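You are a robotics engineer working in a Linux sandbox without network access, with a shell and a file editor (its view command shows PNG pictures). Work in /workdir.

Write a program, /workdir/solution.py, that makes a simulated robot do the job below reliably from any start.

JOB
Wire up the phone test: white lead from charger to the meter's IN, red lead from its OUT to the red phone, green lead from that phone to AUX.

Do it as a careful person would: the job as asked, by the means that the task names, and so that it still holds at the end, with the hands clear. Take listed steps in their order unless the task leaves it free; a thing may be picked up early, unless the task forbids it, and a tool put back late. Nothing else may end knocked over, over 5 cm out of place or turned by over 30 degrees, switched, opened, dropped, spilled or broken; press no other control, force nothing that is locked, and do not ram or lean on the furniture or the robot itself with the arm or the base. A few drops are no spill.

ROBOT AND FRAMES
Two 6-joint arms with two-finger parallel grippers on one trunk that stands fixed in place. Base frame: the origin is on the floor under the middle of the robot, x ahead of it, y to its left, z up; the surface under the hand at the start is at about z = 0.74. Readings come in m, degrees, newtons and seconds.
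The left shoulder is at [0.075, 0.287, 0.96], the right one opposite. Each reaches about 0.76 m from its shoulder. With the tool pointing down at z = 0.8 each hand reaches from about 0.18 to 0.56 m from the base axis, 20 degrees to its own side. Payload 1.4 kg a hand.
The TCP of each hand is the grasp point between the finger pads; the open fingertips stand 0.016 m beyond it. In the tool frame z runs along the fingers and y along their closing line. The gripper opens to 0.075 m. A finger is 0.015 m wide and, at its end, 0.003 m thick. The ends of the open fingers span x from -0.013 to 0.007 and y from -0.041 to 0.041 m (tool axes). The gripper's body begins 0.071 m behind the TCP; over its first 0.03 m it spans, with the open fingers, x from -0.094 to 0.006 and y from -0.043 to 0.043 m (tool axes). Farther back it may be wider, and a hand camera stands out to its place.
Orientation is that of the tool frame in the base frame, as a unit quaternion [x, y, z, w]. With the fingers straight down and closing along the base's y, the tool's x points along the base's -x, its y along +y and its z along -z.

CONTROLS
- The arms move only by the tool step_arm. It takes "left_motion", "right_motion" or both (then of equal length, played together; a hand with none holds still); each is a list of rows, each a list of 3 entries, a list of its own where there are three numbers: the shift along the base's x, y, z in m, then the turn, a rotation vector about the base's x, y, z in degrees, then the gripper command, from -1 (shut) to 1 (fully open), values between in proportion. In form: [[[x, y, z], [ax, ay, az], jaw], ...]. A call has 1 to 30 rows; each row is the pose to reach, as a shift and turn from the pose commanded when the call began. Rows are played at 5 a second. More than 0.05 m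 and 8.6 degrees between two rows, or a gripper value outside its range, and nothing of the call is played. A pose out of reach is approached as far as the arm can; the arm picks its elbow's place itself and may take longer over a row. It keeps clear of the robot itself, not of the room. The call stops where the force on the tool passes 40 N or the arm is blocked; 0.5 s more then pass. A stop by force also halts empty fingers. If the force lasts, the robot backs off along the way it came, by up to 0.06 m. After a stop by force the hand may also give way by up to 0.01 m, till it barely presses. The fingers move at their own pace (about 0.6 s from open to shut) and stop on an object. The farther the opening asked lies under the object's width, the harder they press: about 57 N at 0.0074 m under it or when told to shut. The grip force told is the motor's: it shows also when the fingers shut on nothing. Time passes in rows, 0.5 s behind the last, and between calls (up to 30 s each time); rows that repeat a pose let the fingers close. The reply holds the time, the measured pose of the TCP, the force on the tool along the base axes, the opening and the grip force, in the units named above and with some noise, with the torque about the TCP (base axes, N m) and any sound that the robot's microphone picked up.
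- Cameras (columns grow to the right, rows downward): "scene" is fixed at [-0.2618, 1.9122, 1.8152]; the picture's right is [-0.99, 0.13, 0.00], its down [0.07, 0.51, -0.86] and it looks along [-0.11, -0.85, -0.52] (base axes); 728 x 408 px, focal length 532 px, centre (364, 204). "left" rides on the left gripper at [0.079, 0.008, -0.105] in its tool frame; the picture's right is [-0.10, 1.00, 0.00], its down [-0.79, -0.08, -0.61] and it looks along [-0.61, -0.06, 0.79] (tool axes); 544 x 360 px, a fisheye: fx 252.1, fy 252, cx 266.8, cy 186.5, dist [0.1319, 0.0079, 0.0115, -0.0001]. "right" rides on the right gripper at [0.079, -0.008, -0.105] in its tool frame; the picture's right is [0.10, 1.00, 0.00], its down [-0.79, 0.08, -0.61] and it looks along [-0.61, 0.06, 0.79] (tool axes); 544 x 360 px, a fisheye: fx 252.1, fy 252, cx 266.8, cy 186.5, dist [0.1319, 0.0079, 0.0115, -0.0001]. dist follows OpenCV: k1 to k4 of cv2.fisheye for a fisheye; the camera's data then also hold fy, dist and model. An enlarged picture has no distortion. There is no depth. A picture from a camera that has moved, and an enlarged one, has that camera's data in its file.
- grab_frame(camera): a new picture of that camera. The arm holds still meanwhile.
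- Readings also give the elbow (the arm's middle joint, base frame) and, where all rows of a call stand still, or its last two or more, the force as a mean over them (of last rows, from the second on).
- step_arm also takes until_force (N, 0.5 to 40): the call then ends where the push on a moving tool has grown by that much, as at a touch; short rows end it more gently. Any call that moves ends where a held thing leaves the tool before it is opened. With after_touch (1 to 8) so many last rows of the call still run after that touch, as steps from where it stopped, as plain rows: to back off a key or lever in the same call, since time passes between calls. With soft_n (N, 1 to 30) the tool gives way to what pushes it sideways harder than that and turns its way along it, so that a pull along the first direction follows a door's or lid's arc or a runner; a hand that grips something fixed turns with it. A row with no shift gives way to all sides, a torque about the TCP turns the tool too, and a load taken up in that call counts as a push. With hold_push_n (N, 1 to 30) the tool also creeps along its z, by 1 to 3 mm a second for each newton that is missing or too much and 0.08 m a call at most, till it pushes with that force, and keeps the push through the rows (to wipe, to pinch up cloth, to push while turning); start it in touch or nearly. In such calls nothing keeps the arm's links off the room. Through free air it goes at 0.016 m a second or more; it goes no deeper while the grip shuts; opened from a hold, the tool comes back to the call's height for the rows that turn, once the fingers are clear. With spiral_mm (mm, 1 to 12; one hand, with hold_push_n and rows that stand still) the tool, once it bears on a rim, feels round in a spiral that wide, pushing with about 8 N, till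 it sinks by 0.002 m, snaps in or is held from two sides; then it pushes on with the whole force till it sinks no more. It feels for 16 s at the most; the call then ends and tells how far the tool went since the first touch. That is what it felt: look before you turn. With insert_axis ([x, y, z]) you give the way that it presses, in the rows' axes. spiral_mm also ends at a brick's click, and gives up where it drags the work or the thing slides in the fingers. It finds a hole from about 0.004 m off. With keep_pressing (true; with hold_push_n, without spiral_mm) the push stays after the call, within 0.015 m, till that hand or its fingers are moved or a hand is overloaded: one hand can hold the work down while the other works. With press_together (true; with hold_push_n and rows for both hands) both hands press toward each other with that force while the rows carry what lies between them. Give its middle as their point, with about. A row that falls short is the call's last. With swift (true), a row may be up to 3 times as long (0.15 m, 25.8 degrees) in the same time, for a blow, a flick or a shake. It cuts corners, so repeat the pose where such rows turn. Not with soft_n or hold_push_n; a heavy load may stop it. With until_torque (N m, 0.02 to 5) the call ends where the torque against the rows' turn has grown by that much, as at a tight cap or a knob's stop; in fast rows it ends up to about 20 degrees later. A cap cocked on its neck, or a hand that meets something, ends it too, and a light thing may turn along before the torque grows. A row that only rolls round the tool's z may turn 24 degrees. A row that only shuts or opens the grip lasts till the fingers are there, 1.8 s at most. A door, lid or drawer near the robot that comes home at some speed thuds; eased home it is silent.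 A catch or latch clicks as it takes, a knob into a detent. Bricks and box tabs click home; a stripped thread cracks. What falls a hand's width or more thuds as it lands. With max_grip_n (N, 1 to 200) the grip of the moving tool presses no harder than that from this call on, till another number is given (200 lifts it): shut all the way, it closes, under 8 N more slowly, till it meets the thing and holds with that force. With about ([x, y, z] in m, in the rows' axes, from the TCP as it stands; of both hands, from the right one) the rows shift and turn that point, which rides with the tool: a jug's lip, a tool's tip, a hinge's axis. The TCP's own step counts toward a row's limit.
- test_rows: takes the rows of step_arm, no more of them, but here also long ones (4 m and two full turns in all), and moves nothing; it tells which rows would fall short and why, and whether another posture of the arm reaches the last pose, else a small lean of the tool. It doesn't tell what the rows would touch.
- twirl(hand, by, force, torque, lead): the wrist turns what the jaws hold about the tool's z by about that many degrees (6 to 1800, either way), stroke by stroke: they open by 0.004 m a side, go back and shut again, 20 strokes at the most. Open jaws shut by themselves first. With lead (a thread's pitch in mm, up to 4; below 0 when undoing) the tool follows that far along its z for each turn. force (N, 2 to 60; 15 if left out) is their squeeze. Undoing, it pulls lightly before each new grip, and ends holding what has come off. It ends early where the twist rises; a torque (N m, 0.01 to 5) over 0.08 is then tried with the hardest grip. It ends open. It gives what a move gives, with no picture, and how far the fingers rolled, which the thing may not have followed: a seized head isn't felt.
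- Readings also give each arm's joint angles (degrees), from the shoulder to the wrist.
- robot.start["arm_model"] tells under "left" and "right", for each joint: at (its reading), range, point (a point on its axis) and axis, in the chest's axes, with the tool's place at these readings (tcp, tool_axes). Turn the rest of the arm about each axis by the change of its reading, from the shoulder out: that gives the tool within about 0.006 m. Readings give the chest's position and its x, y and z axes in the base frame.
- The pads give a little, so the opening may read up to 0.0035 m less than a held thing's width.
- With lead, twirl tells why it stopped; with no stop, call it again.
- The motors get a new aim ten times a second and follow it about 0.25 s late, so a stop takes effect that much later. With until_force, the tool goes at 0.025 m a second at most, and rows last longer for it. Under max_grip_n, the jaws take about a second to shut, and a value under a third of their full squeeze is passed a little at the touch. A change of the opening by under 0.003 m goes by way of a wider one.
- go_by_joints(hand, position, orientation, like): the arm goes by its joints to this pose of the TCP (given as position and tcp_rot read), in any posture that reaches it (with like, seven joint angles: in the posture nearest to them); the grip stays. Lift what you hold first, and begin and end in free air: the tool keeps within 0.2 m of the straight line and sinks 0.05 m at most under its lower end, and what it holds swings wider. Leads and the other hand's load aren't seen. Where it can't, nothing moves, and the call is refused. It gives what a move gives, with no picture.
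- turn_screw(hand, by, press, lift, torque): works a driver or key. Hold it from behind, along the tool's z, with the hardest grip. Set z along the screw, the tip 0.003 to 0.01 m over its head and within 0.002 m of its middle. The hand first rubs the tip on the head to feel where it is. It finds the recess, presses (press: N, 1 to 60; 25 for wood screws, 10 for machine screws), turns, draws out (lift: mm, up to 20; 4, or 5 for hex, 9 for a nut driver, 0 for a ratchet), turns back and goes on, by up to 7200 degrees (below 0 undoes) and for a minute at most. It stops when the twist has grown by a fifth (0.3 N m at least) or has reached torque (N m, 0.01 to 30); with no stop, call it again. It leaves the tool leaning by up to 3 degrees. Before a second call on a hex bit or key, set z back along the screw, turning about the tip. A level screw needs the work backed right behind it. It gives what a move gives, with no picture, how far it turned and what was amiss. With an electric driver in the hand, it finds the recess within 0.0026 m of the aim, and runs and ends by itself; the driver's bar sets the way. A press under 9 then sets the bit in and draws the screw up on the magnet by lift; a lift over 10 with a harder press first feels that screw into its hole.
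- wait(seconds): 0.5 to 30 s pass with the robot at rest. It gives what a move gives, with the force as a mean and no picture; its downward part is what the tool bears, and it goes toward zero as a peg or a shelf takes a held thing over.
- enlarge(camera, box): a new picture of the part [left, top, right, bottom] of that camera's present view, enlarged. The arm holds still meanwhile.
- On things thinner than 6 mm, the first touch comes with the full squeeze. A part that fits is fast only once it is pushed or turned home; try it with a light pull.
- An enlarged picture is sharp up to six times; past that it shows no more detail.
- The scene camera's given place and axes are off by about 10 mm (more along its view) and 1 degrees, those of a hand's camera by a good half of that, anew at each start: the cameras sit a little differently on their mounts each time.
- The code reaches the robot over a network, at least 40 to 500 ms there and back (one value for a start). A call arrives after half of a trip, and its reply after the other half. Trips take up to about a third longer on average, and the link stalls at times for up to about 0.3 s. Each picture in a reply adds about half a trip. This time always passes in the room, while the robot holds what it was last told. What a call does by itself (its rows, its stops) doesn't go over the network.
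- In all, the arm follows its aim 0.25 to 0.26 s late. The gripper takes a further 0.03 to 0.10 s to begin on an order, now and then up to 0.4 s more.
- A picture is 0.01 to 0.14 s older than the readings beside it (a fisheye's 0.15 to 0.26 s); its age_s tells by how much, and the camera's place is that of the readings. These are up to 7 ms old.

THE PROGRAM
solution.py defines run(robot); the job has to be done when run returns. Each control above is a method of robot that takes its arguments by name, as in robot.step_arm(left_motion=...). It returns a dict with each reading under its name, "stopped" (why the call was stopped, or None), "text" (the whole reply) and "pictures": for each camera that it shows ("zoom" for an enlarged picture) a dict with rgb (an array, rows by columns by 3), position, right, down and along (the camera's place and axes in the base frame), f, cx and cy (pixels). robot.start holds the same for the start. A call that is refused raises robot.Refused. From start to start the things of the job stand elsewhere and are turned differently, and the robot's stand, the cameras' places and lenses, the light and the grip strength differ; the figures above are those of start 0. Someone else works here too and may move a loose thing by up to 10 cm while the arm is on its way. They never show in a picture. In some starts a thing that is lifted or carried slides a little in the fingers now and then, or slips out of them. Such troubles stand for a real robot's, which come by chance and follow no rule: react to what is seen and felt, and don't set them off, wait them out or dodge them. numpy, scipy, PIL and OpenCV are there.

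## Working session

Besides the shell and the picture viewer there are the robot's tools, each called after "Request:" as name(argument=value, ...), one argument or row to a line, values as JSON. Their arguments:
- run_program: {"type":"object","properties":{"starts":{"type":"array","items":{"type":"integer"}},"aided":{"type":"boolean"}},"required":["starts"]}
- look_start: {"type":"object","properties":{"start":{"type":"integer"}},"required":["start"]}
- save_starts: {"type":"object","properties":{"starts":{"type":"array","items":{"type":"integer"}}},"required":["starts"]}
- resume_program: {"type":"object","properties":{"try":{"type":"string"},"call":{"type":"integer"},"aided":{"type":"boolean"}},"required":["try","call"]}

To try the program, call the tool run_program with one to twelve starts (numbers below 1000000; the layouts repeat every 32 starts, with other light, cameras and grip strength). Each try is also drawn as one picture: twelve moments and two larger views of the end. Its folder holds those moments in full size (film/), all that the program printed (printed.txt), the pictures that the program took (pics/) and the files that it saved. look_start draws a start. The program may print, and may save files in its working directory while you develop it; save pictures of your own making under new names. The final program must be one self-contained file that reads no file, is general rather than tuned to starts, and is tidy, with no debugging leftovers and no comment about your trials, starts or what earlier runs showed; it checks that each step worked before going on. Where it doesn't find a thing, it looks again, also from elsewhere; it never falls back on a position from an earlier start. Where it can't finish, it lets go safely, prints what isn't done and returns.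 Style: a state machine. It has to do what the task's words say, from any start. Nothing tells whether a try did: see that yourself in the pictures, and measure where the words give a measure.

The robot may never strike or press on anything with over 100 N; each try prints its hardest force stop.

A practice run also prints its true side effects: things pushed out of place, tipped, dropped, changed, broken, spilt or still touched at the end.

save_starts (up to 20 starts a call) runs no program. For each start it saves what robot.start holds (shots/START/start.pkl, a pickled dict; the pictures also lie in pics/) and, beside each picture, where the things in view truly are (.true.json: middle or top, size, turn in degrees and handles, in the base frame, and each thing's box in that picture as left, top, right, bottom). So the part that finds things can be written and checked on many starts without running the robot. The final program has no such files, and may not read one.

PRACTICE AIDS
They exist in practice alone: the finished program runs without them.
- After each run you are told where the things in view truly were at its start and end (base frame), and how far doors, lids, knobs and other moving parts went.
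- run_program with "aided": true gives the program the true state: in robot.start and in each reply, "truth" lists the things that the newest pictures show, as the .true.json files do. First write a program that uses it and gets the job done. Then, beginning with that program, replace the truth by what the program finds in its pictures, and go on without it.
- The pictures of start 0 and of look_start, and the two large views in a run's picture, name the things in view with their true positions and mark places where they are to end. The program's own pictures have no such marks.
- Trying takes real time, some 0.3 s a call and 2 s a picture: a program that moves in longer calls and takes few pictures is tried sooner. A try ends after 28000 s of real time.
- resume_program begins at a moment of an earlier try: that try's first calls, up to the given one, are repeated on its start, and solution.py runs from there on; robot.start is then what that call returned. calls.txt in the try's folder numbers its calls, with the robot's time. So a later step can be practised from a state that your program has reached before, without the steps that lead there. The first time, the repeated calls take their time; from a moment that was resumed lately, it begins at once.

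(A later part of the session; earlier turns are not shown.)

View /workdir/view/a.png

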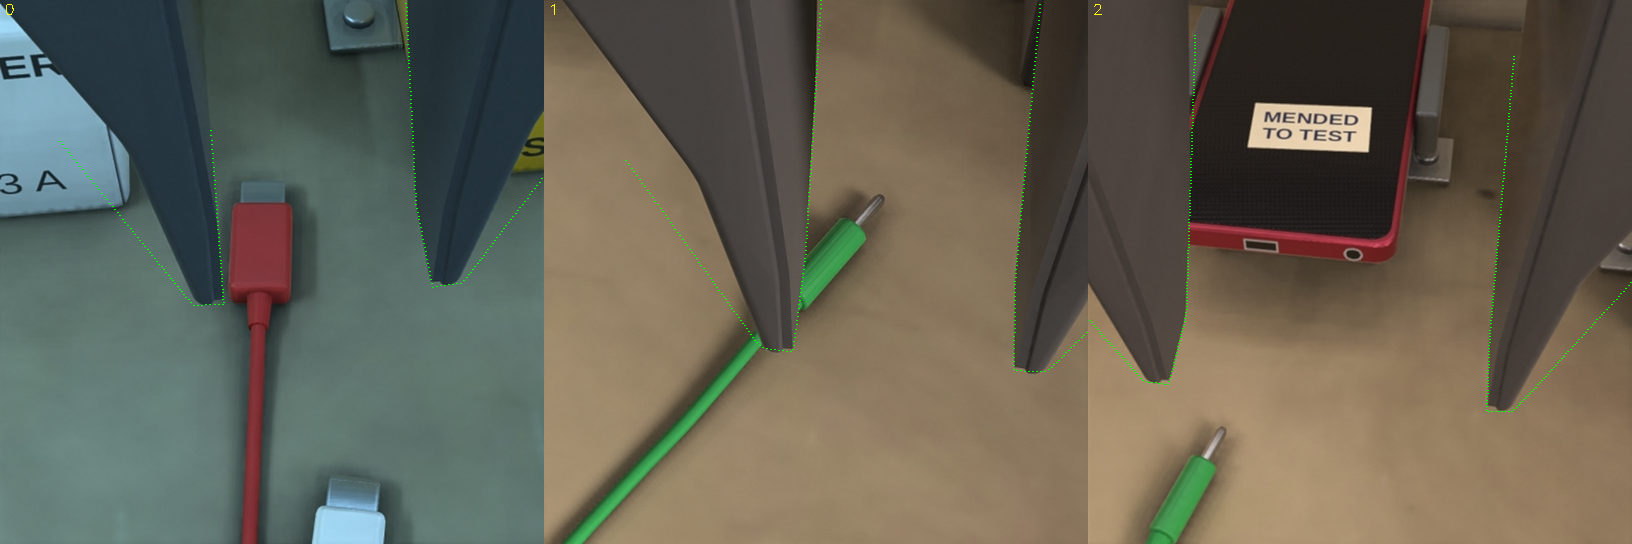

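```bash
cd /workdir && ls && cat src/a_geom.py && cat src/b_fit.py
```

```text
ba0.py
ba1.pkl
ba1.py
ba2.pkl
ba2.py
ba3.pkl
ba3.py
ba4.pkl
ba4.py
ba5.pkl
ba5.py
ba6.pkl
ba6.py
gen_models.py
kin.py
lib0.py
mont.py
pics
pk.py
runs
shots
solution.py
src
start0
survey.pkl
t_survey.py
tools.py
view
import cv2
import numpy as np
from scipy.spatial.transform import Rotation

MM = 1e-3
DEG = np.pi / 180


# ---------------------------------------------------------------- rigid poses

def pose(position=(0, 0, 0), rotation=None):
    """A 4 x 4 pose from a position and a rotation matrix."""
    out = np.eye(4)
    out[:3, 3] = position
    if rotation is not None:
        out[:3, :3] = rotation
    return out


def shift(x=0.0, y=0.0, z=0.0):
    return pose((x, y, z))


def turn(yaw=0.0, pitch=0.0, roll=0.0):
    """A turn in radians; a positive pitch dips the x axis."""
    return pose(rotation=Rotation.from_euler("ZYX", [yaw, pitch, roll]).as_matrix())


def from_vector(vector):
    return pose(vector[:3], Rotation.from_rotvec(vector[3:]).as_matrix())


def to_vector(place):
    return np.r_[place[:3, 3], Rotation.from_matrix(place[:3, :3]).as_rotvec()]


def inverse(place):
    return pose(-place[:3, :3].T @ place[:3, 3], place[:3, :3].T)


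def carry(place, points):
    return np.asarray(points, float) @ place[:3, :3].T + place[:3, 3]


def angles(place):
    """Yaw, pitch and roll of a pose."""
    return Rotation.from_matrix(place[:3, :3]).as_euler("ZYX")


def unit(vectors):
    return vectors / np.maximum(np.linalg.norm(vectors, axis=-1, keepdims=True), 1e-12)


def wrap(angle):
    return (angle + np.pi) % (2 * np.pi) - np.pi


# ---------------------------------------------------------------- pictures

class Picture:
    """One picture, its lens, and the camera's pose in the base frame."""

    def __init__(self, data, place=None, balance=(1.0, 1.0, 1.0)):
        self.rgb = (np.asarray(data["rgb"]) * np.asarray(balance)).astype(np.float32)
        self.height, self.width = self.rgb.shape[:2]
        self.focal = np.array([data["f"], data.get("fy", data["f"])])
        self.centre = np.array([data["cx"], data["cy"]]) - 0.5
        self.dist = data["dist"] if data.get("model") == "fisheye" else None
        axes = np.array([data["right"], data["down"], data["along"]]).T
        self.told = pose(data["position"], Rotation.from_matrix(axes).as_matrix())
        self.place = self.told if place is None else place

    def pixels(self, points):
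        """Pixels of points given in the camera's frame."""
        points = np.asarray(points, float)
        if self.dist is None:
            return points[..., :2] / np.maximum(points[..., 2:], 1e-3) * self.focal + self.centre
        radius = np.maximum(np.linalg.norm(points[..., :2], axis=-1, keepdims=True), 1e-9)
        angle = np.arctan2(radius, points[..., 2:])
        bent = angle * np.polyval([*self.dist[::-1], 1], angle ** 2)
        return points[..., :2] * bent / radius * self.focal + self.centre

    def rays(self, pixels):
        """Unit rays, in the camera's frame, through pixels of an enlarged picture."""
        flat = (np.asarray(pixels, float) - self.centre) / self.focal
        return unit(np.concatenate([flat, np.ones_like(flat[..., :1])], axis=-1))

    def holds(self, pixels, margin=2):
        return np.all((pixels > margin) & (pixels < [self.width - 1 - margin, self.height - 1 - margin]), axis=-1)


def sample(image, pixels):
    """Interpolated values at a two-dimensional array of pixels."""
    return cv2.remap(image, pixels.astype(np.float32), None, cv2.INTER_LINEAR, borderMode=cv2.BORDER_REPLICATE)


def blur(image, sigma):
    return cv2.GaussianBlur(image, (0, 0), sigma)


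# ---------------------------------------------------------------- fitting outlines to pictures

BRIGHT = (0.5, 0.4, 0.1)


class Edges:
    """Points on a thing's edges, their tangents, and the colour that lies to the left of each tangent."""

    def __init__(self, points, tangents, colours, weights=1.0):
        self.points = np.asarray(points, float)
        self.tangents = np.asarray(tangents, float)
        self.colours = np.broadcast_to(np.asarray(colours, float), self.points.shape)
        self.weights = np.broadcast_to(np.asarray(weights, float), len(self.points))

    @staticmethod
    def along(corners, step, colour=BRIGHT, weight=1.0, closed=True):
        corners = np.asarray(corners, float)
        ends = np.roll(corners, -1, axis=0) if closed else corners[1:]
        points, tangents = [], []
        for start, end in zip(corners, ends):
            count = max(1, int(round(np.linalg.norm(end - start) / step)))
            points += [start + (end - start) * (k + 0.5) / count for k in range(count)]
            tangents += [unit(end - start)] * count
        return Edges(points, tangents, colour, weight)

    @staticmethod
    def join(parts):
        return Edges(*(np.concatenate([getattr(part, name) for part in parts])
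                       for name in ("points", "tangents", "colours", "weights")))

    def only(self, keep):
        return Edges(self.points[keep], self.tangents[keep], self.colours[keep], self.weights[keep])

    def drawn(self, picture, place):
        """Pixels and picture normals of the edge points for a pose in the camera's frame."""
        pixels = picture.pixels(carry(place, self.points))
        ahead = unit(picture.pixels(carry(place, self.points + self.tangents * 0.1 * MM)) - pixels)
        return pixels, np.stack([ahead[:, 1], -ahead[:, 0]], axis=1)


def find_edges(image, pixels, normals, colours, reach):
    """Offset along each normal to the best step of the expected colour, and that step's height."""
    steps = np.arange(-np.ceil(reach) - 2, np.ceil(reach) + 3)
    profile = sample(image, pixels[:, None] + steps[:, None] * normals[:, None])
    slope = (profile[:, 2:] - profile[:, :-2]) / 2
    height = np.where(colours.any(axis=1)[:, None], np.einsum("nsc,nc->ns", slope, colours),
                      np.linalg.norm(slope, axis=2) / 1.7)
    before, middle, after = height[:, :-2], height[:, 1:-1], height[:, 2:]
    peaks = np.where((middle >= before) & (middle > after), np.maximum(middle, 0), 0)
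    best = np.argmax(np.sqrt(peaks) * np.exp(-0.5 * (steps[2:-2] / reach) ** 2), axis=1)
    rows = np.arange(len(best))
    bend = np.minimum((before - 2 * middle + after)[rows, best], -1e-6)
    fraction = np.clip(0.5 * (before - after)[rows, best] / bend, -0.5, 0.5)
    return steps[2:-2][best] + fraction, peaks[rows, best]


class Fit:
    """A fitted pose, the share of the visible edge points that agree with it, and their number."""

    def __init__(self, place, share=0.0, count=0):
        self.place, self.share, self.count = place, share, count


def fit_pose(picture, outline, guess, spread, reaches, hidden=None, prior=None):
    """Draw an outline onto the picture's edges; spread is the prior's width along and about the thing's axes."""
    place, fit = guess, Fit(guess)
    prior = guess if prior is None else prior
    probes = [from_vector(step) for step in np.eye(6) * 1e-5]
    for reach in reaches:
        edges = outline(place)
        pixels, normals = edges.drawn(picture, place)
        seen = picture.holds(pixels, reach)
        if hidden is not None:
            seen &= ~hidden(carry(place, edges.points))
        if seen.sum() < 8:
            return Fit(place)
        edges, pixels, normals = edges.only(seen), pixels[seen], normals[seen]
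        image = blur(picture.rgb, float(np.clip(reach / 6, 0.6, 1.5)))
        offsets, heights = find_edges(image, pixels, normals, edges.colours, reach)
        found = pixels + offsets[:, None] * normals
        trust = np.clip((heights - 1.0) / 3.0, 0, 1)
        for width in (1.0, 0.7, 0.5, 0.5):
            now = picture.pixels(carry(place, edges.points))
            misses = np.sum((found - now) * normals, axis=1)
            slopes = np.stack([np.sum((picture.pixels(carry(place @ probe, edges.points)) - now) * normals, axis=1)
                               for probe in probes], axis=1) / 1e-5
            weights = edges.weights * trust / (1 + (misses / (width * reach / 2)) ** 2) ** 2 / max(reach / 2, 1) ** 2
            stiffness = 1 / np.asarray(spread) ** 2
            matrix = slopes.T @ (slopes * weights[:, None]) + np.diag(stiffness)
            pull = slopes.T @ (misses * weights) + stiffness * to_vector(inverse(place) @ prior)
            place = place @ from_vector(np.linalg.solve(matrix, pull))
        agree = (np.abs(misses) < max(1.0, reach / 2)) & (trust > 0.3)
        fit = Fit(place, float(np.average(agree, weights=edges.weights)), int(agree.sum()))
    return fit


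def slide_outline(picture, outline, guesses, radius, hidden=None):
    """Slide each guess's outline over the picture; gives the best pose and its score from 0 to 1."""
    smooth, fields = blur(picture.rgb, 0.8), {}
    best, best_score = guesses[0], 0.0
    for guess in guesses:
        edges = outline(guess)
        pixels, normals = edges.drawn(picture, guess)
        seen = picture.holds(pixels, -radius / 2) & edges.colours.any(axis=1)
        if hidden is not None:
            seen &= ~hidden(carry(guess, edges.points))
        if seen.sum() < max(8, 0.2 * len(seen)):
            continue
        cells = np.round(pixels[seen]).astype(int)
        low, high = cells.min(axis=0), cells.max(axis=0) + 1
        scores, pad = 0, 2 * radius
        for colour in np.unique(edges.colours[seen], axis=0):
            if tuple(colour) not in fields:
                image = smooth @ colour.astype(np.float32)
                slope = np.dstack([cv2.Sobel(image, -1, 1, 0), cv2.Sobel(image, -1, 0, 1)]) / 8
                slope /= np.linalg.norm(slope, axis=2, keepdims=True) + 2.5
                fields[tuple(colour)] = np.pad(slope, ((pad, pad), (pad, pad), (0, 0)))
            own = np.all(edges.colours[seen] == colour, axis=1)
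            stamp = np.zeros((*(high - low)[::-1], 2), np.float32)
            np.add.at(stamp, tuple((cells[own] - low).T[::-1]), (normals * edges.weights[:, None])[seen][own])
            window = fields[tuple(colour)][low[1] + radius:high[1] + 3 * radius, low[0] + radius:high[0] + 3 * radius]
            scores = scores + cv2.matchTemplate(window, stamp, cv2.TM_CCORR)
        _, score, _, cell = cv2.minMaxLoc(scores)
        score /= edges.weights[seen].sum() if hidden is not None else edges.weights.sum()
        if score > best_score:
            middle = pixels[seen].mean(axis=0)
            before, after = picture.rays([middle, middle + cell - radius])
            best, best_score = from_vector(np.r_[0, 0, 0, np.cross(before, after)]) @ guess, score
    return best, best_score


def hull_order(corners, place):
    """The corners of a convex body that make its outline, in order, and their places in a unit picture."""
    seen = carry(place, corners)
    flat = seen[:, :2] / np.maximum(seen[:, 2:], 1e-3)
    order = cv2.convexHull((flat * 1000).astype(np.float32), clockwise=True, returnPoints=False)[:, 0]
    return order, flat[order]


def silhouette(corners, place, step, colour, weight=1.0):
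    """Evenly spaced edge points on the outline of a convex body; step is an angle as seen by the camera."""
    order, flat = hull_order(corners, place)
    lengths = np.linalg.norm(np.roll(flat, -1, axis=0) - flat, axis=1)
    ends = np.cumsum(lengths)
    at = np.arange(step / 2, ends[-1], step)
    side = np.searchsorted(ends, at)
    start, run = corners[order][side], (np.roll(corners[order], -1, axis=0) - corners[order])[side]
    return Edges(start + run * (1 - (ends[side] - at) / lengths[side])[:, None], unit(run), colour, weight)


def covers(corners, place, points, margin=0.0):
    """Which points of the camera's frame lie on the picture of a convex body, widened by an angle."""
    _, flat = hull_order(corners, place)
    run = unit(np.roll(flat, -1, axis=0) - flat)
    offsets = (points[:, :2] / np.maximum(points[:, 2:], 1e-3))[:, None] - flat
    return np.all(offsets[..., 0] * run[:, 1] - offsets[..., 1] * run[:, 0] > -margin, axis=1)


def block(low, high, radius=0.0):
    """Corners of a box with rounded edges, from measures in millimetres."""
    low, high = np.asarray(low, float), np.asarray(high, float)
    if radius:
        ball = unit(np.array([(a, b, c) for a in (0, 1, 2) for b in (0, 1, 2) for c in (0, 1, 2) if max(a, b, c) == 2], float))
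    else:
        ball = np.zeros((1, 3))
    signs = [np.array((a, b, c)) for a in (-1, 1) for b in (-1, 1) for c in (-1, 1)]
    return np.concatenate([np.where(sign > 0, high, low) + sign * radius * (ball - 1) for sign in signs]) * MM


def lathe(*rings):
    """Corners of a round body along x, from (x, radius) pairs in millimetres."""
    around = np.arange(24) * np.pi / 12
    return np.array([(x, r * np.cos(a), r * np.sin(a)) for x, r in rings for a in around]) * MM


def wedge(*sections):
    """Corners of a flat body along x, from (x, width, height) triples in millimetres."""
    return np.array([(x, a * w, b * h) for x, w, h in sections for a in (-0.5, 0.5) for b in (-0.5, 0.5)]) * MM
```

```bash
cd /workdir && cat tools.py mont.py lib0.py kin.py && wc src/c_print.py && head -c 900 src/c_print.py && cat gen_models.py
```

```text
import pickle,glob,sys
exec(open('/workdir/src/a_geom.py').read())
from mont import mont
np.set_printoptions(precision=2,suppress=True,linewidth=200)
def load(f):
    d=pickle.load(open(f,'rb')); p=Picture(list(d['pictures'].values())[0]); p.raw=d; return p
def show(p): return np.ascontiguousarray(np.clip(p.rgb,0,255).astype(np.uint8)[:,:,::-1])
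def rectify(p,T,u0,u1,v0,v1,res,plane='front'):
    u=np.arange(u0,u1,res);v=np.arange(v1,v0,-res);U,V=np.meshgrid(u,v)
    P=np.stack([0*U,-U,V],-1) if plane=='front' else np.stack([V,-U,0*U+plane],-1)
    px=p.pixels(carry(T,P*MM)); return sample(p.rgb,px),p.holds(px)
def grid(im,u0,v1,res,step=10):
    im=np.clip(im,0,255).astype(np.uint8)[:,:,::-1].copy()
    for u in range(-200,200,step):
        x=int((u-u0)/res); cv2.line(im,(x,0),(x,8),(0,255,0),1); cv2.putText(im,str(u),(x,20),0,0.35,(0,255,0),1)
        y=int((v1-u)/res); cv2.line(im,(0,y),(8,y),(0,255,0),1); cv2.putText(im,str(u),(10,y+4),0,0.35,(0,255,0),1)
    return im
exec(open('/workdir/src/b_fit.py').read())
from scipy.optimize import least_squares
def draw(p,edges,T,im=None,col=(0,255,0),hidden=None):
    im=show(p) if im is None else im
    px,n=edges.drawn(p,T)
    if hidden is not None: px=px[~hidden(carry(T,edges.points))]
    for u,v in px:
        if 0<=u<p.width-1 and 0<=v<p.height-1: im[int(round(v)),int(round(u))]=col; im[int(round(v)),int(round(u))-1]=col
    return im
def up(im): return cv2.rotate(im,cv2.ROTATE_180)
def edge_ba(pics,Ts,model,v0,sig,reaches,tprior=None,verbose=True):
    """model(v,T)->Edges with the same sampling while v changes a little"""
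    v=np.array(v0,float); Ts=list(Ts); n=len(v)
    for reach in reaches:
        obs=[]
        for p,T in zip(pics,Ts):
            e=model(v,T,v); px,nr=e.drawn(p,T); off,h=find_edges(blur(p.rgb,0.7),px,nr,e.colours,reach)
            w=np.clip((h-1)/3,0,1)*p.holds(px,reach)*e.weights
            obs.append((px+off[:,None]*nr,nr,np.sqrt(w),e))
        def pts(vv): return [model(vv,T,v).points for T in Ts]
        P0=pts(v); dP=[[ (a-b)/1e-3 for a,b in zip(pts(v+np.eye(n)[i]*1e-3),P0)] for i in range(n)]
        def res(x):
            r=[]; T2=[T@from_vector(x[n+6*k:][:6]*[MM,MM,MM,DEG,DEG,DEG]) for k,T in enumerate(Ts)]
            for k,(p,(f,nr,w,e)) in enumerate(zip(pics,obs)):
                P=P0[k]+sum(dP[i][k]*x[i] for i in range(n))
                m=np.sum((p.pixels(carry(T2[k],P))-f)*nr,1); c=reach/4
                r.append(w*m/np.sqrt(1+(m/c)**2))
            r.append((v+x[:n]-v0)/sig)
            if tprior is not None: r.append(tprior(T2,v+x[:n]))
            return np.concatenate(r)
        s=least_squares(res,np.zeros(n+6*len(Ts)),max_nfev=12); x=s.x
        v=v+x[:n]; Ts=[T@from_vector(x[n+6*k:][:6]*[MM,MM,MM,DEG,DEG,DEG]) for k,T in enumerate(Ts)]
        if verbose: print(reach,'rms',np.sqrt(np.mean(s.fun**2)).round(3))
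    return v,Ts
def sil_var(c,cr,T,step,colour):
    order,flat=hull_order(cr,T); L=np.linalg.norm(np.roll(flat,-1,0)-flat,axis=1); ends=np.cumsum(L); at=np.arange(step/2,ends[-1],step); side=np.searchsorted(ends,at); fr=(1-(ends[side]-at)/L[side])[:,None]
    def P(c): return c[order][side]+(np.roll(c[order],-1,0)-c[order])[side]*fr
    return Edges(P(c),unit((np.roll(cr[order],-1,0)-cr[order])[side]),colour),carry(T,P(cr))
import sys,cv2,numpy as np
def mont(files,out,cols=3,scale=1.0,labels=None,rot=False):
    ims=[]
    for i,f in enumerate(files):
        im=cv2.imread(f) if isinstance(f,str) else f.copy()
        if rot: im=cv2.rotate(im,cv2.ROTATE_180)
        if scale!=1: im=cv2.resize(im,None,fx=scale,fy=scale,interpolation=cv2.INTER_AREA if scale<1 else cv2.INTER_CUBIC)
        l=labels[i] if labels else (f.split('/')[-1] if isinstance(f,str) else str(i))
        cv2.putText(im,l,(4,14),0,0.5,(0,255,255),1)
        ims.append(im)
    h=max(i.shape[0] for i in ims);w=max(i.shape[1] for i in ims)
    rows=(len(ims)+cols-1)//cols
    M=np.zeros((rows*h,cols*w,3),np.uint8)
    for i,im in enumerate(ims):
        M[i//cols*h:i//cols*h+im.shape[0],i%cols*w:i%cols*w+im.shape[1]]=im
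    cv2.imwrite(out,M)
if __name__=='__main__':
    mont(sys.argv[4:],sys.argv[1],int(sys.argv[2]),float(sys.argv[3]))
import numpy as np, cv2, pickle, json
from scipy.spatial.transform import Rotation as Rot
def Rtool(yaw,pitch,roll=0):
    R0=np.array([[-1,0,0],[0,1,0],[0,0,-1.]])
    return Rot.from_euler('ZYX',[yaw,-pitch,roll],degrees=True).as_matrix()@R0
class Bot:
    def __init__(s,robot):
        s.r=robot; s.last=robot.start; s.cmd={}; s.jaw={'left':1.0,'right':1.0}
        for h in ('left','right'):
            s.cmd[h]=s.pose(h)
        s.log=[]
    def pose(s,h):
        return np.array(s.last[h+'_position']),Rot.from_quat(s.last[h+'_tcp_rot']).as_matrix()
    def move(s,h,p=None,R=None,jaw=None,step=0.04,ang=8,hold=0,**kw):
        p0,R0=s.cmd[h]
        p=p0 if p is None else np.array(p,float); R=R0 if R is None else R
        if jaw is not None: s.jaw[h]=jaw
        d=p-p0; rv=Rot.from_matrix(R@R0.T).as_rotvec(degrees=True)
        n=int(max(1,np.ceil(np.linalg.norm(d)/step),np.ceil(np.linalg.norm(rv)/ang)))
        rows=[[list(d*(i+1)/n),list(rv*(i+1)/n),s.jaw[h]] for i in range(n)]
        rows+= [rows[-1]]*hold
        s.last=s.r.step_arm(**{h+'_motion':rows},**kw)
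        s.cmd[h]=(p,R)
        s.rep(h)
        s.log.append(dict(h=h,p=p,R=R,rep={k:v for k,v in s.last.items() if k!='pictures'}))
        return s.last
    def rep(s,h):
        p,R=s.cmd[h]; q,Q=s.pose(h)
        print(h,'t',s.last['t'],'cmd',p.round(4),'err mm',((q-p)*1e3).round(1),'deg',Rot.from_matrix(Q@R.T).as_rotvec(degrees=True).round(1),'F',s.last[h+'_ft_force'],'w',s.last[h+'_width'],s.last['stopped'],list(s.last.get('pictures',{})))
    def keep(s,name,rep):
        pickle.dump(dict(rep,state={k:v for k,v in s.last.items() if k!='pictures'}),open(name+'.pkl','wb'))
    def done(s):
        pickle.dump(dict(log=s.log,model=s.r.start.get('arm_model')),open('log.pkl','wb'))
    def zoom(s,h,P,half,name,frame=None):
        if frame is None:
            r=s.r.grab_frame(camera=h); s.keep(name+'_f',r); frame=r['pictures'][h]
        u,v=fish_project(frame,P)[0]
        r=s.r.enlarge(camera=h,box=[int(u-half),int(v-half),int(u+half),int(v+half)]); s.keep(name,r)
        return frame
def fish_project(pic,P):
    d=np.atleast_2d(P)-pic['position']
    c=np.stack([d@pic['right'],d@pic['down'],d@pic['along']],-1)
    if 'dist' in pic:
        r=np.hypot(c[:,0],c[:,1]); th=np.arctan2(r,c[:,2]); k=pic['dist']
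        td=th*(1+k[0]*th**2+k[1]*th**4+k[2]*th**6+k[3]*th**8)
        return np.stack([pic['cx']+pic['f']*td*c[:,0]/r,pic['cy']+pic['fy']*td*c[:,1]/r],-1)
    return np.stack([pic['cx']+pic['f']*c[:,0]/c[:,2],pic['cy']+pic['f']*c[:,1]/c[:,2]],-1)
def rays(pic,uv):
    uv=np.atleast_2d(uv).astype(float)
    x=(uv[:,0]-pic['cx'])/pic['f']; y=(uv[:,1]-pic['cy'])/pic.get('fy',pic['f'])
    if 'dist' in pic:
        td=np.hypot(x,y); th=td.copy(); k=pic['dist']
        for _ in range(10):
            th-=(th*(1+k[0]*th**2+k[1]*th**4+k[2]*th**6+k[3]*th**8)-td)/(1+3*k[0]*th**2+5*k[1]*th**4+7*k[2]*th**6+9*k[3]*th**8)
        s=np.sin(th)/np.maximum(td,1e-9); c=np.stack([x*s,y*s,np.cos(th)],-1)
    else:
        c=np.stack([x,y,np.ones_like(x)],-1); c/=np.linalg.norm(c,axis=1,keepdims=True)
    return c@np.array([pic['right'],pic['down'],pic['along']])
def onplane(pic,uv,z):
    d=rays(pic,uv); return pic['position']+d*((z-pic['position'][2])/d[:,2])[:,None]
def both(b,goals,jaw=None,hold=2):
    n=1;D={}
    for h,(p,R) in goals.items():
        p0,R0=b.cmd[h]; d=np.array(p)-p0; rv=Rot.from_matrix(R@R0.T).as_rotvec(degrees=True); D[h]=(d,rv)
        n=int(max(n,np.ceil(np.linalg.norm(d)/0.04),np.ceil(np.linalg.norm(rv)/8)))
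        b.cmd[h]=(np.array(p),R)
        if jaw is not None: b.jaw[h]=jaw
    b.last=b.r.step_arm(**{h+'_motion':[[list(d*min(i+1,n)/n),list(rv*min(i+1,n)/n),b.jaw[h]] for i in range(n+hold)] for h,(d,rv) in D.items()})
    for h in goals: b.rep(h)
import numpy as np,pickle
from scipy.spatial.transform import Rotation as Rot
class Kin:
    def __init__(s,m,chest=(0,0,0.96)):
        k=[0,1,3,4,5,6]
        s.at=np.radians(np.array(m['at']))[k]; s.pt=np.array(m['point'])[k]+chest; s.ax=np.array(m['axis'])[k]
        s.ax/=np.linalg.norm(s.ax,axis=1,keepdims=True)
        s.tcp=np.array(m['tcp'])+chest; s.R=Rot.from_matrix(np.array(m['tool_axes']).T).as_matrix()
    def fk(s,q):
        R=np.eye(3);t=np.zeros(3);P=[];A=[]
        for i in range(6):
            P.append(R@s.pt[i]+t);A.append(R@s.ax[i])
            r=Rot.from_rotvec(s.ax[i]*(q[i]-s.at[i])).as_matrix()
            t=t+R@(s.pt[i]-r@s.pt[i]);R=R@r
        p=R@s.tcp+t
        J=np.array([np.r_[np.cross(a,p-c),a] for a,c in zip(A,P)]).T
        return p,R@s.R,J
    def ik(s,p,R,q):
        q=q.copy()
        for _ in range(20):
            a,B,J=s.fk(q); q+=np.linalg.solve(J,np.r_[p-a,Rot.from_matrix(R@B.T).as_rotvec()])
        return q
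def qof(rep,h): return np.radians(np.array(rep[h+'_joint angles']))[[0,1,3,4,5,6]]
  56  671 5641 src/c_print.py


# ---------------------------------------------------------------- what the things look like

# Letters on the devices' faces: outlines as y,z in tenths of a millimetre from the first socket.
CHARGER_PRINT = """
250,268 235,266 224,260 217,250 217,246 228,243 241,254 255,255 265,251 272,240 273,227 272,215 269,208 262,202
253,199 242,200 235,204 227,214 215,209 221,197 235,188 254,186 267,189 280,198 287,209 290,226 287,245 279,258
265,266 / 186,266 187,237 185,235 153,235 151,236 151,266 137,267 135,265 135,189 151,189 151,220 153,222 185,222
187,220 187,190 188,188 203,189 202,267 / 96,222 94,219 75,219 74,224 85,252 / 20,234 19,230 -6,230 -12,232 -16,238
-16,247 -10,253 18,254 20,253 / -81,269 -97,268 -108,264 -116,256 -119,249 -108,245 -105,245 -100,252 -92,256 -76,255
-66,248 -61,235 -61,222 -64,212 -70,205 -80,200 -99,201 -108,207 -108,215 -105,217 -88,218 -89,230 -122,230 -122,2from ba4 import *
import textwrap
B4=pickle.load(open('ba4.pkl','rb'))
SC=dict(met=1,cha=1,spk=1,pho=1)
try: SC=pickle.load(open('scales.pkl','rb'))
except Exception: pass
def txt(name,C,s):
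    C=sorted(C,key=lambda c:(-round(c[:,2].mean()/15),-c[:,1].mean()))
    body=' / '.join(' '.join(f'{round(y*s*10)},{round(z*s*10)}' for _,y,z in c) for c in C)
    return f'{name} = """\n'+textwrap.fill(body,118,break_on_hyphens=False)+'"""\n'
if __name__=='__main__':
    open('src/c_print.py','w').write('\n\n# ---------------------------------------------------------------- what the things look like\n\n# Letters on the devices\' faces: outlines as y,z in tenths of a millimetre from the first socket.\n'
      +txt('CHARGER_PRINT',B3['cha'][0],SC['cha'])+txt('METER_PRINT',B3['met'][0],SC['met'])+txt('SPEAKER_PRINT',B4['spk'][0],SC['spk']))
    for n,B in (('met',B3),('cha',B3),('spk',B4),('pho',B4)): print(n,B[n][1]*SC[n])
```

```bash
cd /workdir && cat ba5.py ba6.py t_survey.py
```

```text
from tools import *
R='runs/008_start0/'
COL=dict(wide=(1,-.5,-.5),small=(1,-.5,-.5),jack=(-.5,1,-.5))
def parts(n,v):
    if n=='jack':
        L,w,r,ml,mr,tl,tr,rl,r0,r1=v
        return lathe((0,w/2-r),(-r,w/2),(-L+r,w/2),(-L,w/2-r)),lathe((0,mr),(ml-tl,mr),(ml-tl*0.3,(mr+tr)/2+0.1),(ml,tr)),lathe((-L,r0),(-L-rl,r1))
    L,w,h,r,ml,mw,mh,cl,tw,th,rl,r0,r1=v
    return block((-L,-w/2,-h/2),(0,w/2,h/2),r),wedge((0,mw,mh),(ml-cl,mw,mh),(ml,tw,th)),lathe((-L,r0),(-L-rl,r1))
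V0=dict(wide=[28.5,16,9,1.5,11,12,4.5,3,10,1.5,10,3.3,2.5],small=[26,12,8,1.5,7.3,8.3,2.6,2.0,6.5,1,10,3.3,2.5],jack=[26,9,0.6,14,1.75,2.5,0.6,10,3.5,2.5])
SIG=dict(wide=[2,.01,.5,1,2,1,1,1,1,1,2,1,1],small=[2,.01,.5,1,2,1,1,1,1,1,2,1,1],jack=[2,.01,1,2,.01,1,1,2,1,1])
def model(n):
    def f(v,T,vr):
        a,ar=parts(n,v),parts(n,vr); x=ar[2][:,0].min()/MM; cable=lathe((x+.1,2),(x-30,2)); out=[]
        for i,(col,others) in enumerate([(COL[n],[ar[2],cable]),((0,0,0),[ar[0]]),(COL[n],[ar[0],cable])]):
            e,pc=sil_var(a[i],ar[i],T,0.003,col); keep=np.ones(len(pc),bool)
            for o in others: keep&=~covers(o,T,pc,0.003)
            out.append(e.only(keep))
        return Edges.join(out)
    return f
if __name__=='__main__':
  ims=[];out={}
  for n,P0,yaw,k4 in (('wide',(0.36,0.076,0.7445),17,0),('small',(0.382,-0.042,0.744),16,1),('jack',(0.362,-0.211,0.7445),-15,2)):
    P=[load(R+f'{n}{k}.pkl') for k in range(3)]+[load(f'runs/004_start0/p{k4}.pkl')]; v=np.array(V0[n],float); f=model(n); Ts=[]
    for p in P:
        G=[inverse(p.place)@pose(P0)@turn((yaw+a)*DEG)@shift(0.013,0,z) for a in (-3,0,3) for z in (-.008,-.004,0,.004,.008)]
        T,sc=slide_outline(p,lambda T:f(v,T,v),G,110); T=fit_pose(p,lambda T:f(v,T,v),T,[.005]*3+[.05]*3,[10,8,6,4]).place; Ts.append(T)
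    def tp(T2,v): return np.concatenate([angles(p.place@T)[1:]/DEG-0 for p,T in zip(P,T2)])/3
    v,Ts=edge_ba(P,Ts,f,v,np.array(SIG[n]),[12,10,8,6,4,4,3,3,2,2],tp,False); print(n,v); out[n]=v
    for p,T in zip(P,Ts): print('   ',to_vector(p.place@T)*[1e3,1e3,1e3,57.3,57.3,57.3],fit_pose(p,lambda T:f(v,T,v),T,[.005]*3+[.05]*3,[2]).share)
    ims+=[up(draw(p,f(v,T,v),T,col=(255,255,0))) for p,T in list(zip(P,Ts))[1:3]]
  mont(ims,'view/a.png',3,0.9); pickle.dump(out,open('ba5.pkl','wb'))
from tools import *
def toolpose(st,h): return pose(st[h+'_position'],Rotation.from_quat(st[h+'_tcp_rot']).as_matrix())
def finger(v,w,s):
    xa,za,xb,xc,xd,ye,ze,yf,zf,yg,xg,ye0=v; zc=-12
    c=np.array([(xa,0,za),(xb,0,za),(xc,0,zc),(xd,0,zc),(xa,ye0,ze),(xa,ye,ze),(xa,yf,zf),(xg,yg,zc),(xb,yf,zf)])
    c[:,1]=s*(c[:,1]+w/2/MM); return c*MM
def mk(w):
    def f(v,T,vr):
        out=[]
        for s in (-1,1):
            e,pc=sil_var(finger(v,w,s),finger(vr,w,s),T,0.003,(-.4,-.4,-.2)); er,_=sil_var(finger(vr,w,s),finger(vr,w,s),T,0.003,BRIGHT)
            out.append(e.only(er.points[:,2]>-0.0115))
        return Edges.join(out)
    return f
if __name__=='__main__':
  files=[(f'runs/007_start{s}/tips_{h}.pkl',h) for s in range(12) for h in ('left','right')]+[('runs/008_start0/fing_r.pkl','right'),('runs/008_start0/fing_l.pkl','left'),('runs/006_start0/open.pkl','right')]
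  v=np.array([7,15.7,-6,-28,7,2.5,16,3.6,15,13,7,1.2]); P=[];Ts=[];W=[];T0=[]
  for fn,h in files:
    p=load(fn); st=p.raw['state']; w=st[h+'_width']; G=inverse(p.place)@toolpose(st,h); f=mk(w)
    T,sc=slide_outline(p,lambda T:f(v,T,v),[shift(0,0,z)@G for z in np.arange(-.012,.0121,.003)],130)
    T=G@shift(*(inverse(G)@T)[:3,3]); ft=fit_pose(p,lambda T:f(v,T,v),T,[.005]*3+[.003]*3,[12,8,6,4]); P.append(p);Ts.append(ft.place);W.append(w);T0.append(G)
  def model(v,T,vr):
    k=int(np.argmin([np.abs(T-t).max() for t in Ts])); return mk(W[k])(v,T,vr)
  def tp(T2,v): 
    d=np.array([to_vector(inverse(G)@T) for G,T in zip(T0,T2)]); return np.r_[(d/([.005]*3+[.003]*3)).ravel()*2]
  v,Ts=edge_ba(P,Ts,model,v,np.array([.05,1,3,5,2,1,.05,1,1,3,2,1]),[8,5,3,2],tp); print(v)
  D=np.array([to_vector(inverse(G)@T)*[1e3,1e3,1e3,57.3,57.3,57.3] for G,T in zip(T0,Ts)]); print(D[[0,1,24,25,26]]); print(D[:24].mean(0),D[:24].std(0))
  print([round(fit_pose(p,lambda T:mk(w)(v,T,v),T,[.005]*3+[.003]*3,[2]).share,2) for p,T,w in zip(P,Ts,W)])
  mont([up(draw(P[k],mk(W[k])(v,Ts[k],v),Ts[k])) for k in (22,7,24)],'view/a.png',3,1); pickle.dump(v,open('ba6.pkl','wb'))
from gen_models import *
import time
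def models():
    M={}
    for n in ('met','cha'): M[n]=Edges.join([Edges.along(c*MM*SC[n],1.2*MM) for c in B3[n][0]+geo(n,B3[n][1])])
    e=Edges.join([Edges.along(c*MM,1.2*MM) for c in B4['spk'][0]]+build(spk_geo,B4['spk'][1],B4['spk'][1])); e.points*=SC['spk']; M['spk']=e
    e=Edges.join(build(pho_geo,B4['pho'][1],B4['pho'][1])); e.points*=SC['pho']; M['pho']=e
    return M
M=models()
if __name__=='__main__':
  res={}
  for s in range(12):
    for h,names in (('left',('cha','met','pho')),('right',('met','pho','spk'))):
        p=load(f'runs/007_start{s}/dev_{h}.pkl'); y0=p.place[1,3]; line=''
        for n in names:
            t=time.time()
            G=[inverse(p.place)@pose((x,y0+dy,0.777))@turn(roll=r*DEG) for x in np.arange(0.45,0.63,0.025) for dy in np.arange(-0.2,0.21,0.08) for r in (-3,3)]
            T,sc=slide_outline(p,lambda T:M[n],G,45)
            f=fit_pose(p,lambda T:M[n],T,[.02]*3+[.1]*3,[3,3,2,2,1.5,1.5])
            v=to_vector(p.place@f.place)*[1e3,1e3,1e3,57.3,57.3,57.3]; res[s,h,n]=(f,sc)
            line+=f' | {n} {sc:.2f} {f.share:.2f} '+' '.join(f'{a:.0f}' for a in v[:3])+' '+' '.join(f'{a:.1f}' for a in v[3:])
        print(s,h[0],line,round(time.time()-t,1))
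  pickle.dump({k:(f.place,f.share,sc) for k,(f,sc) in res.items()},open('survey.pkl','wb'))
```

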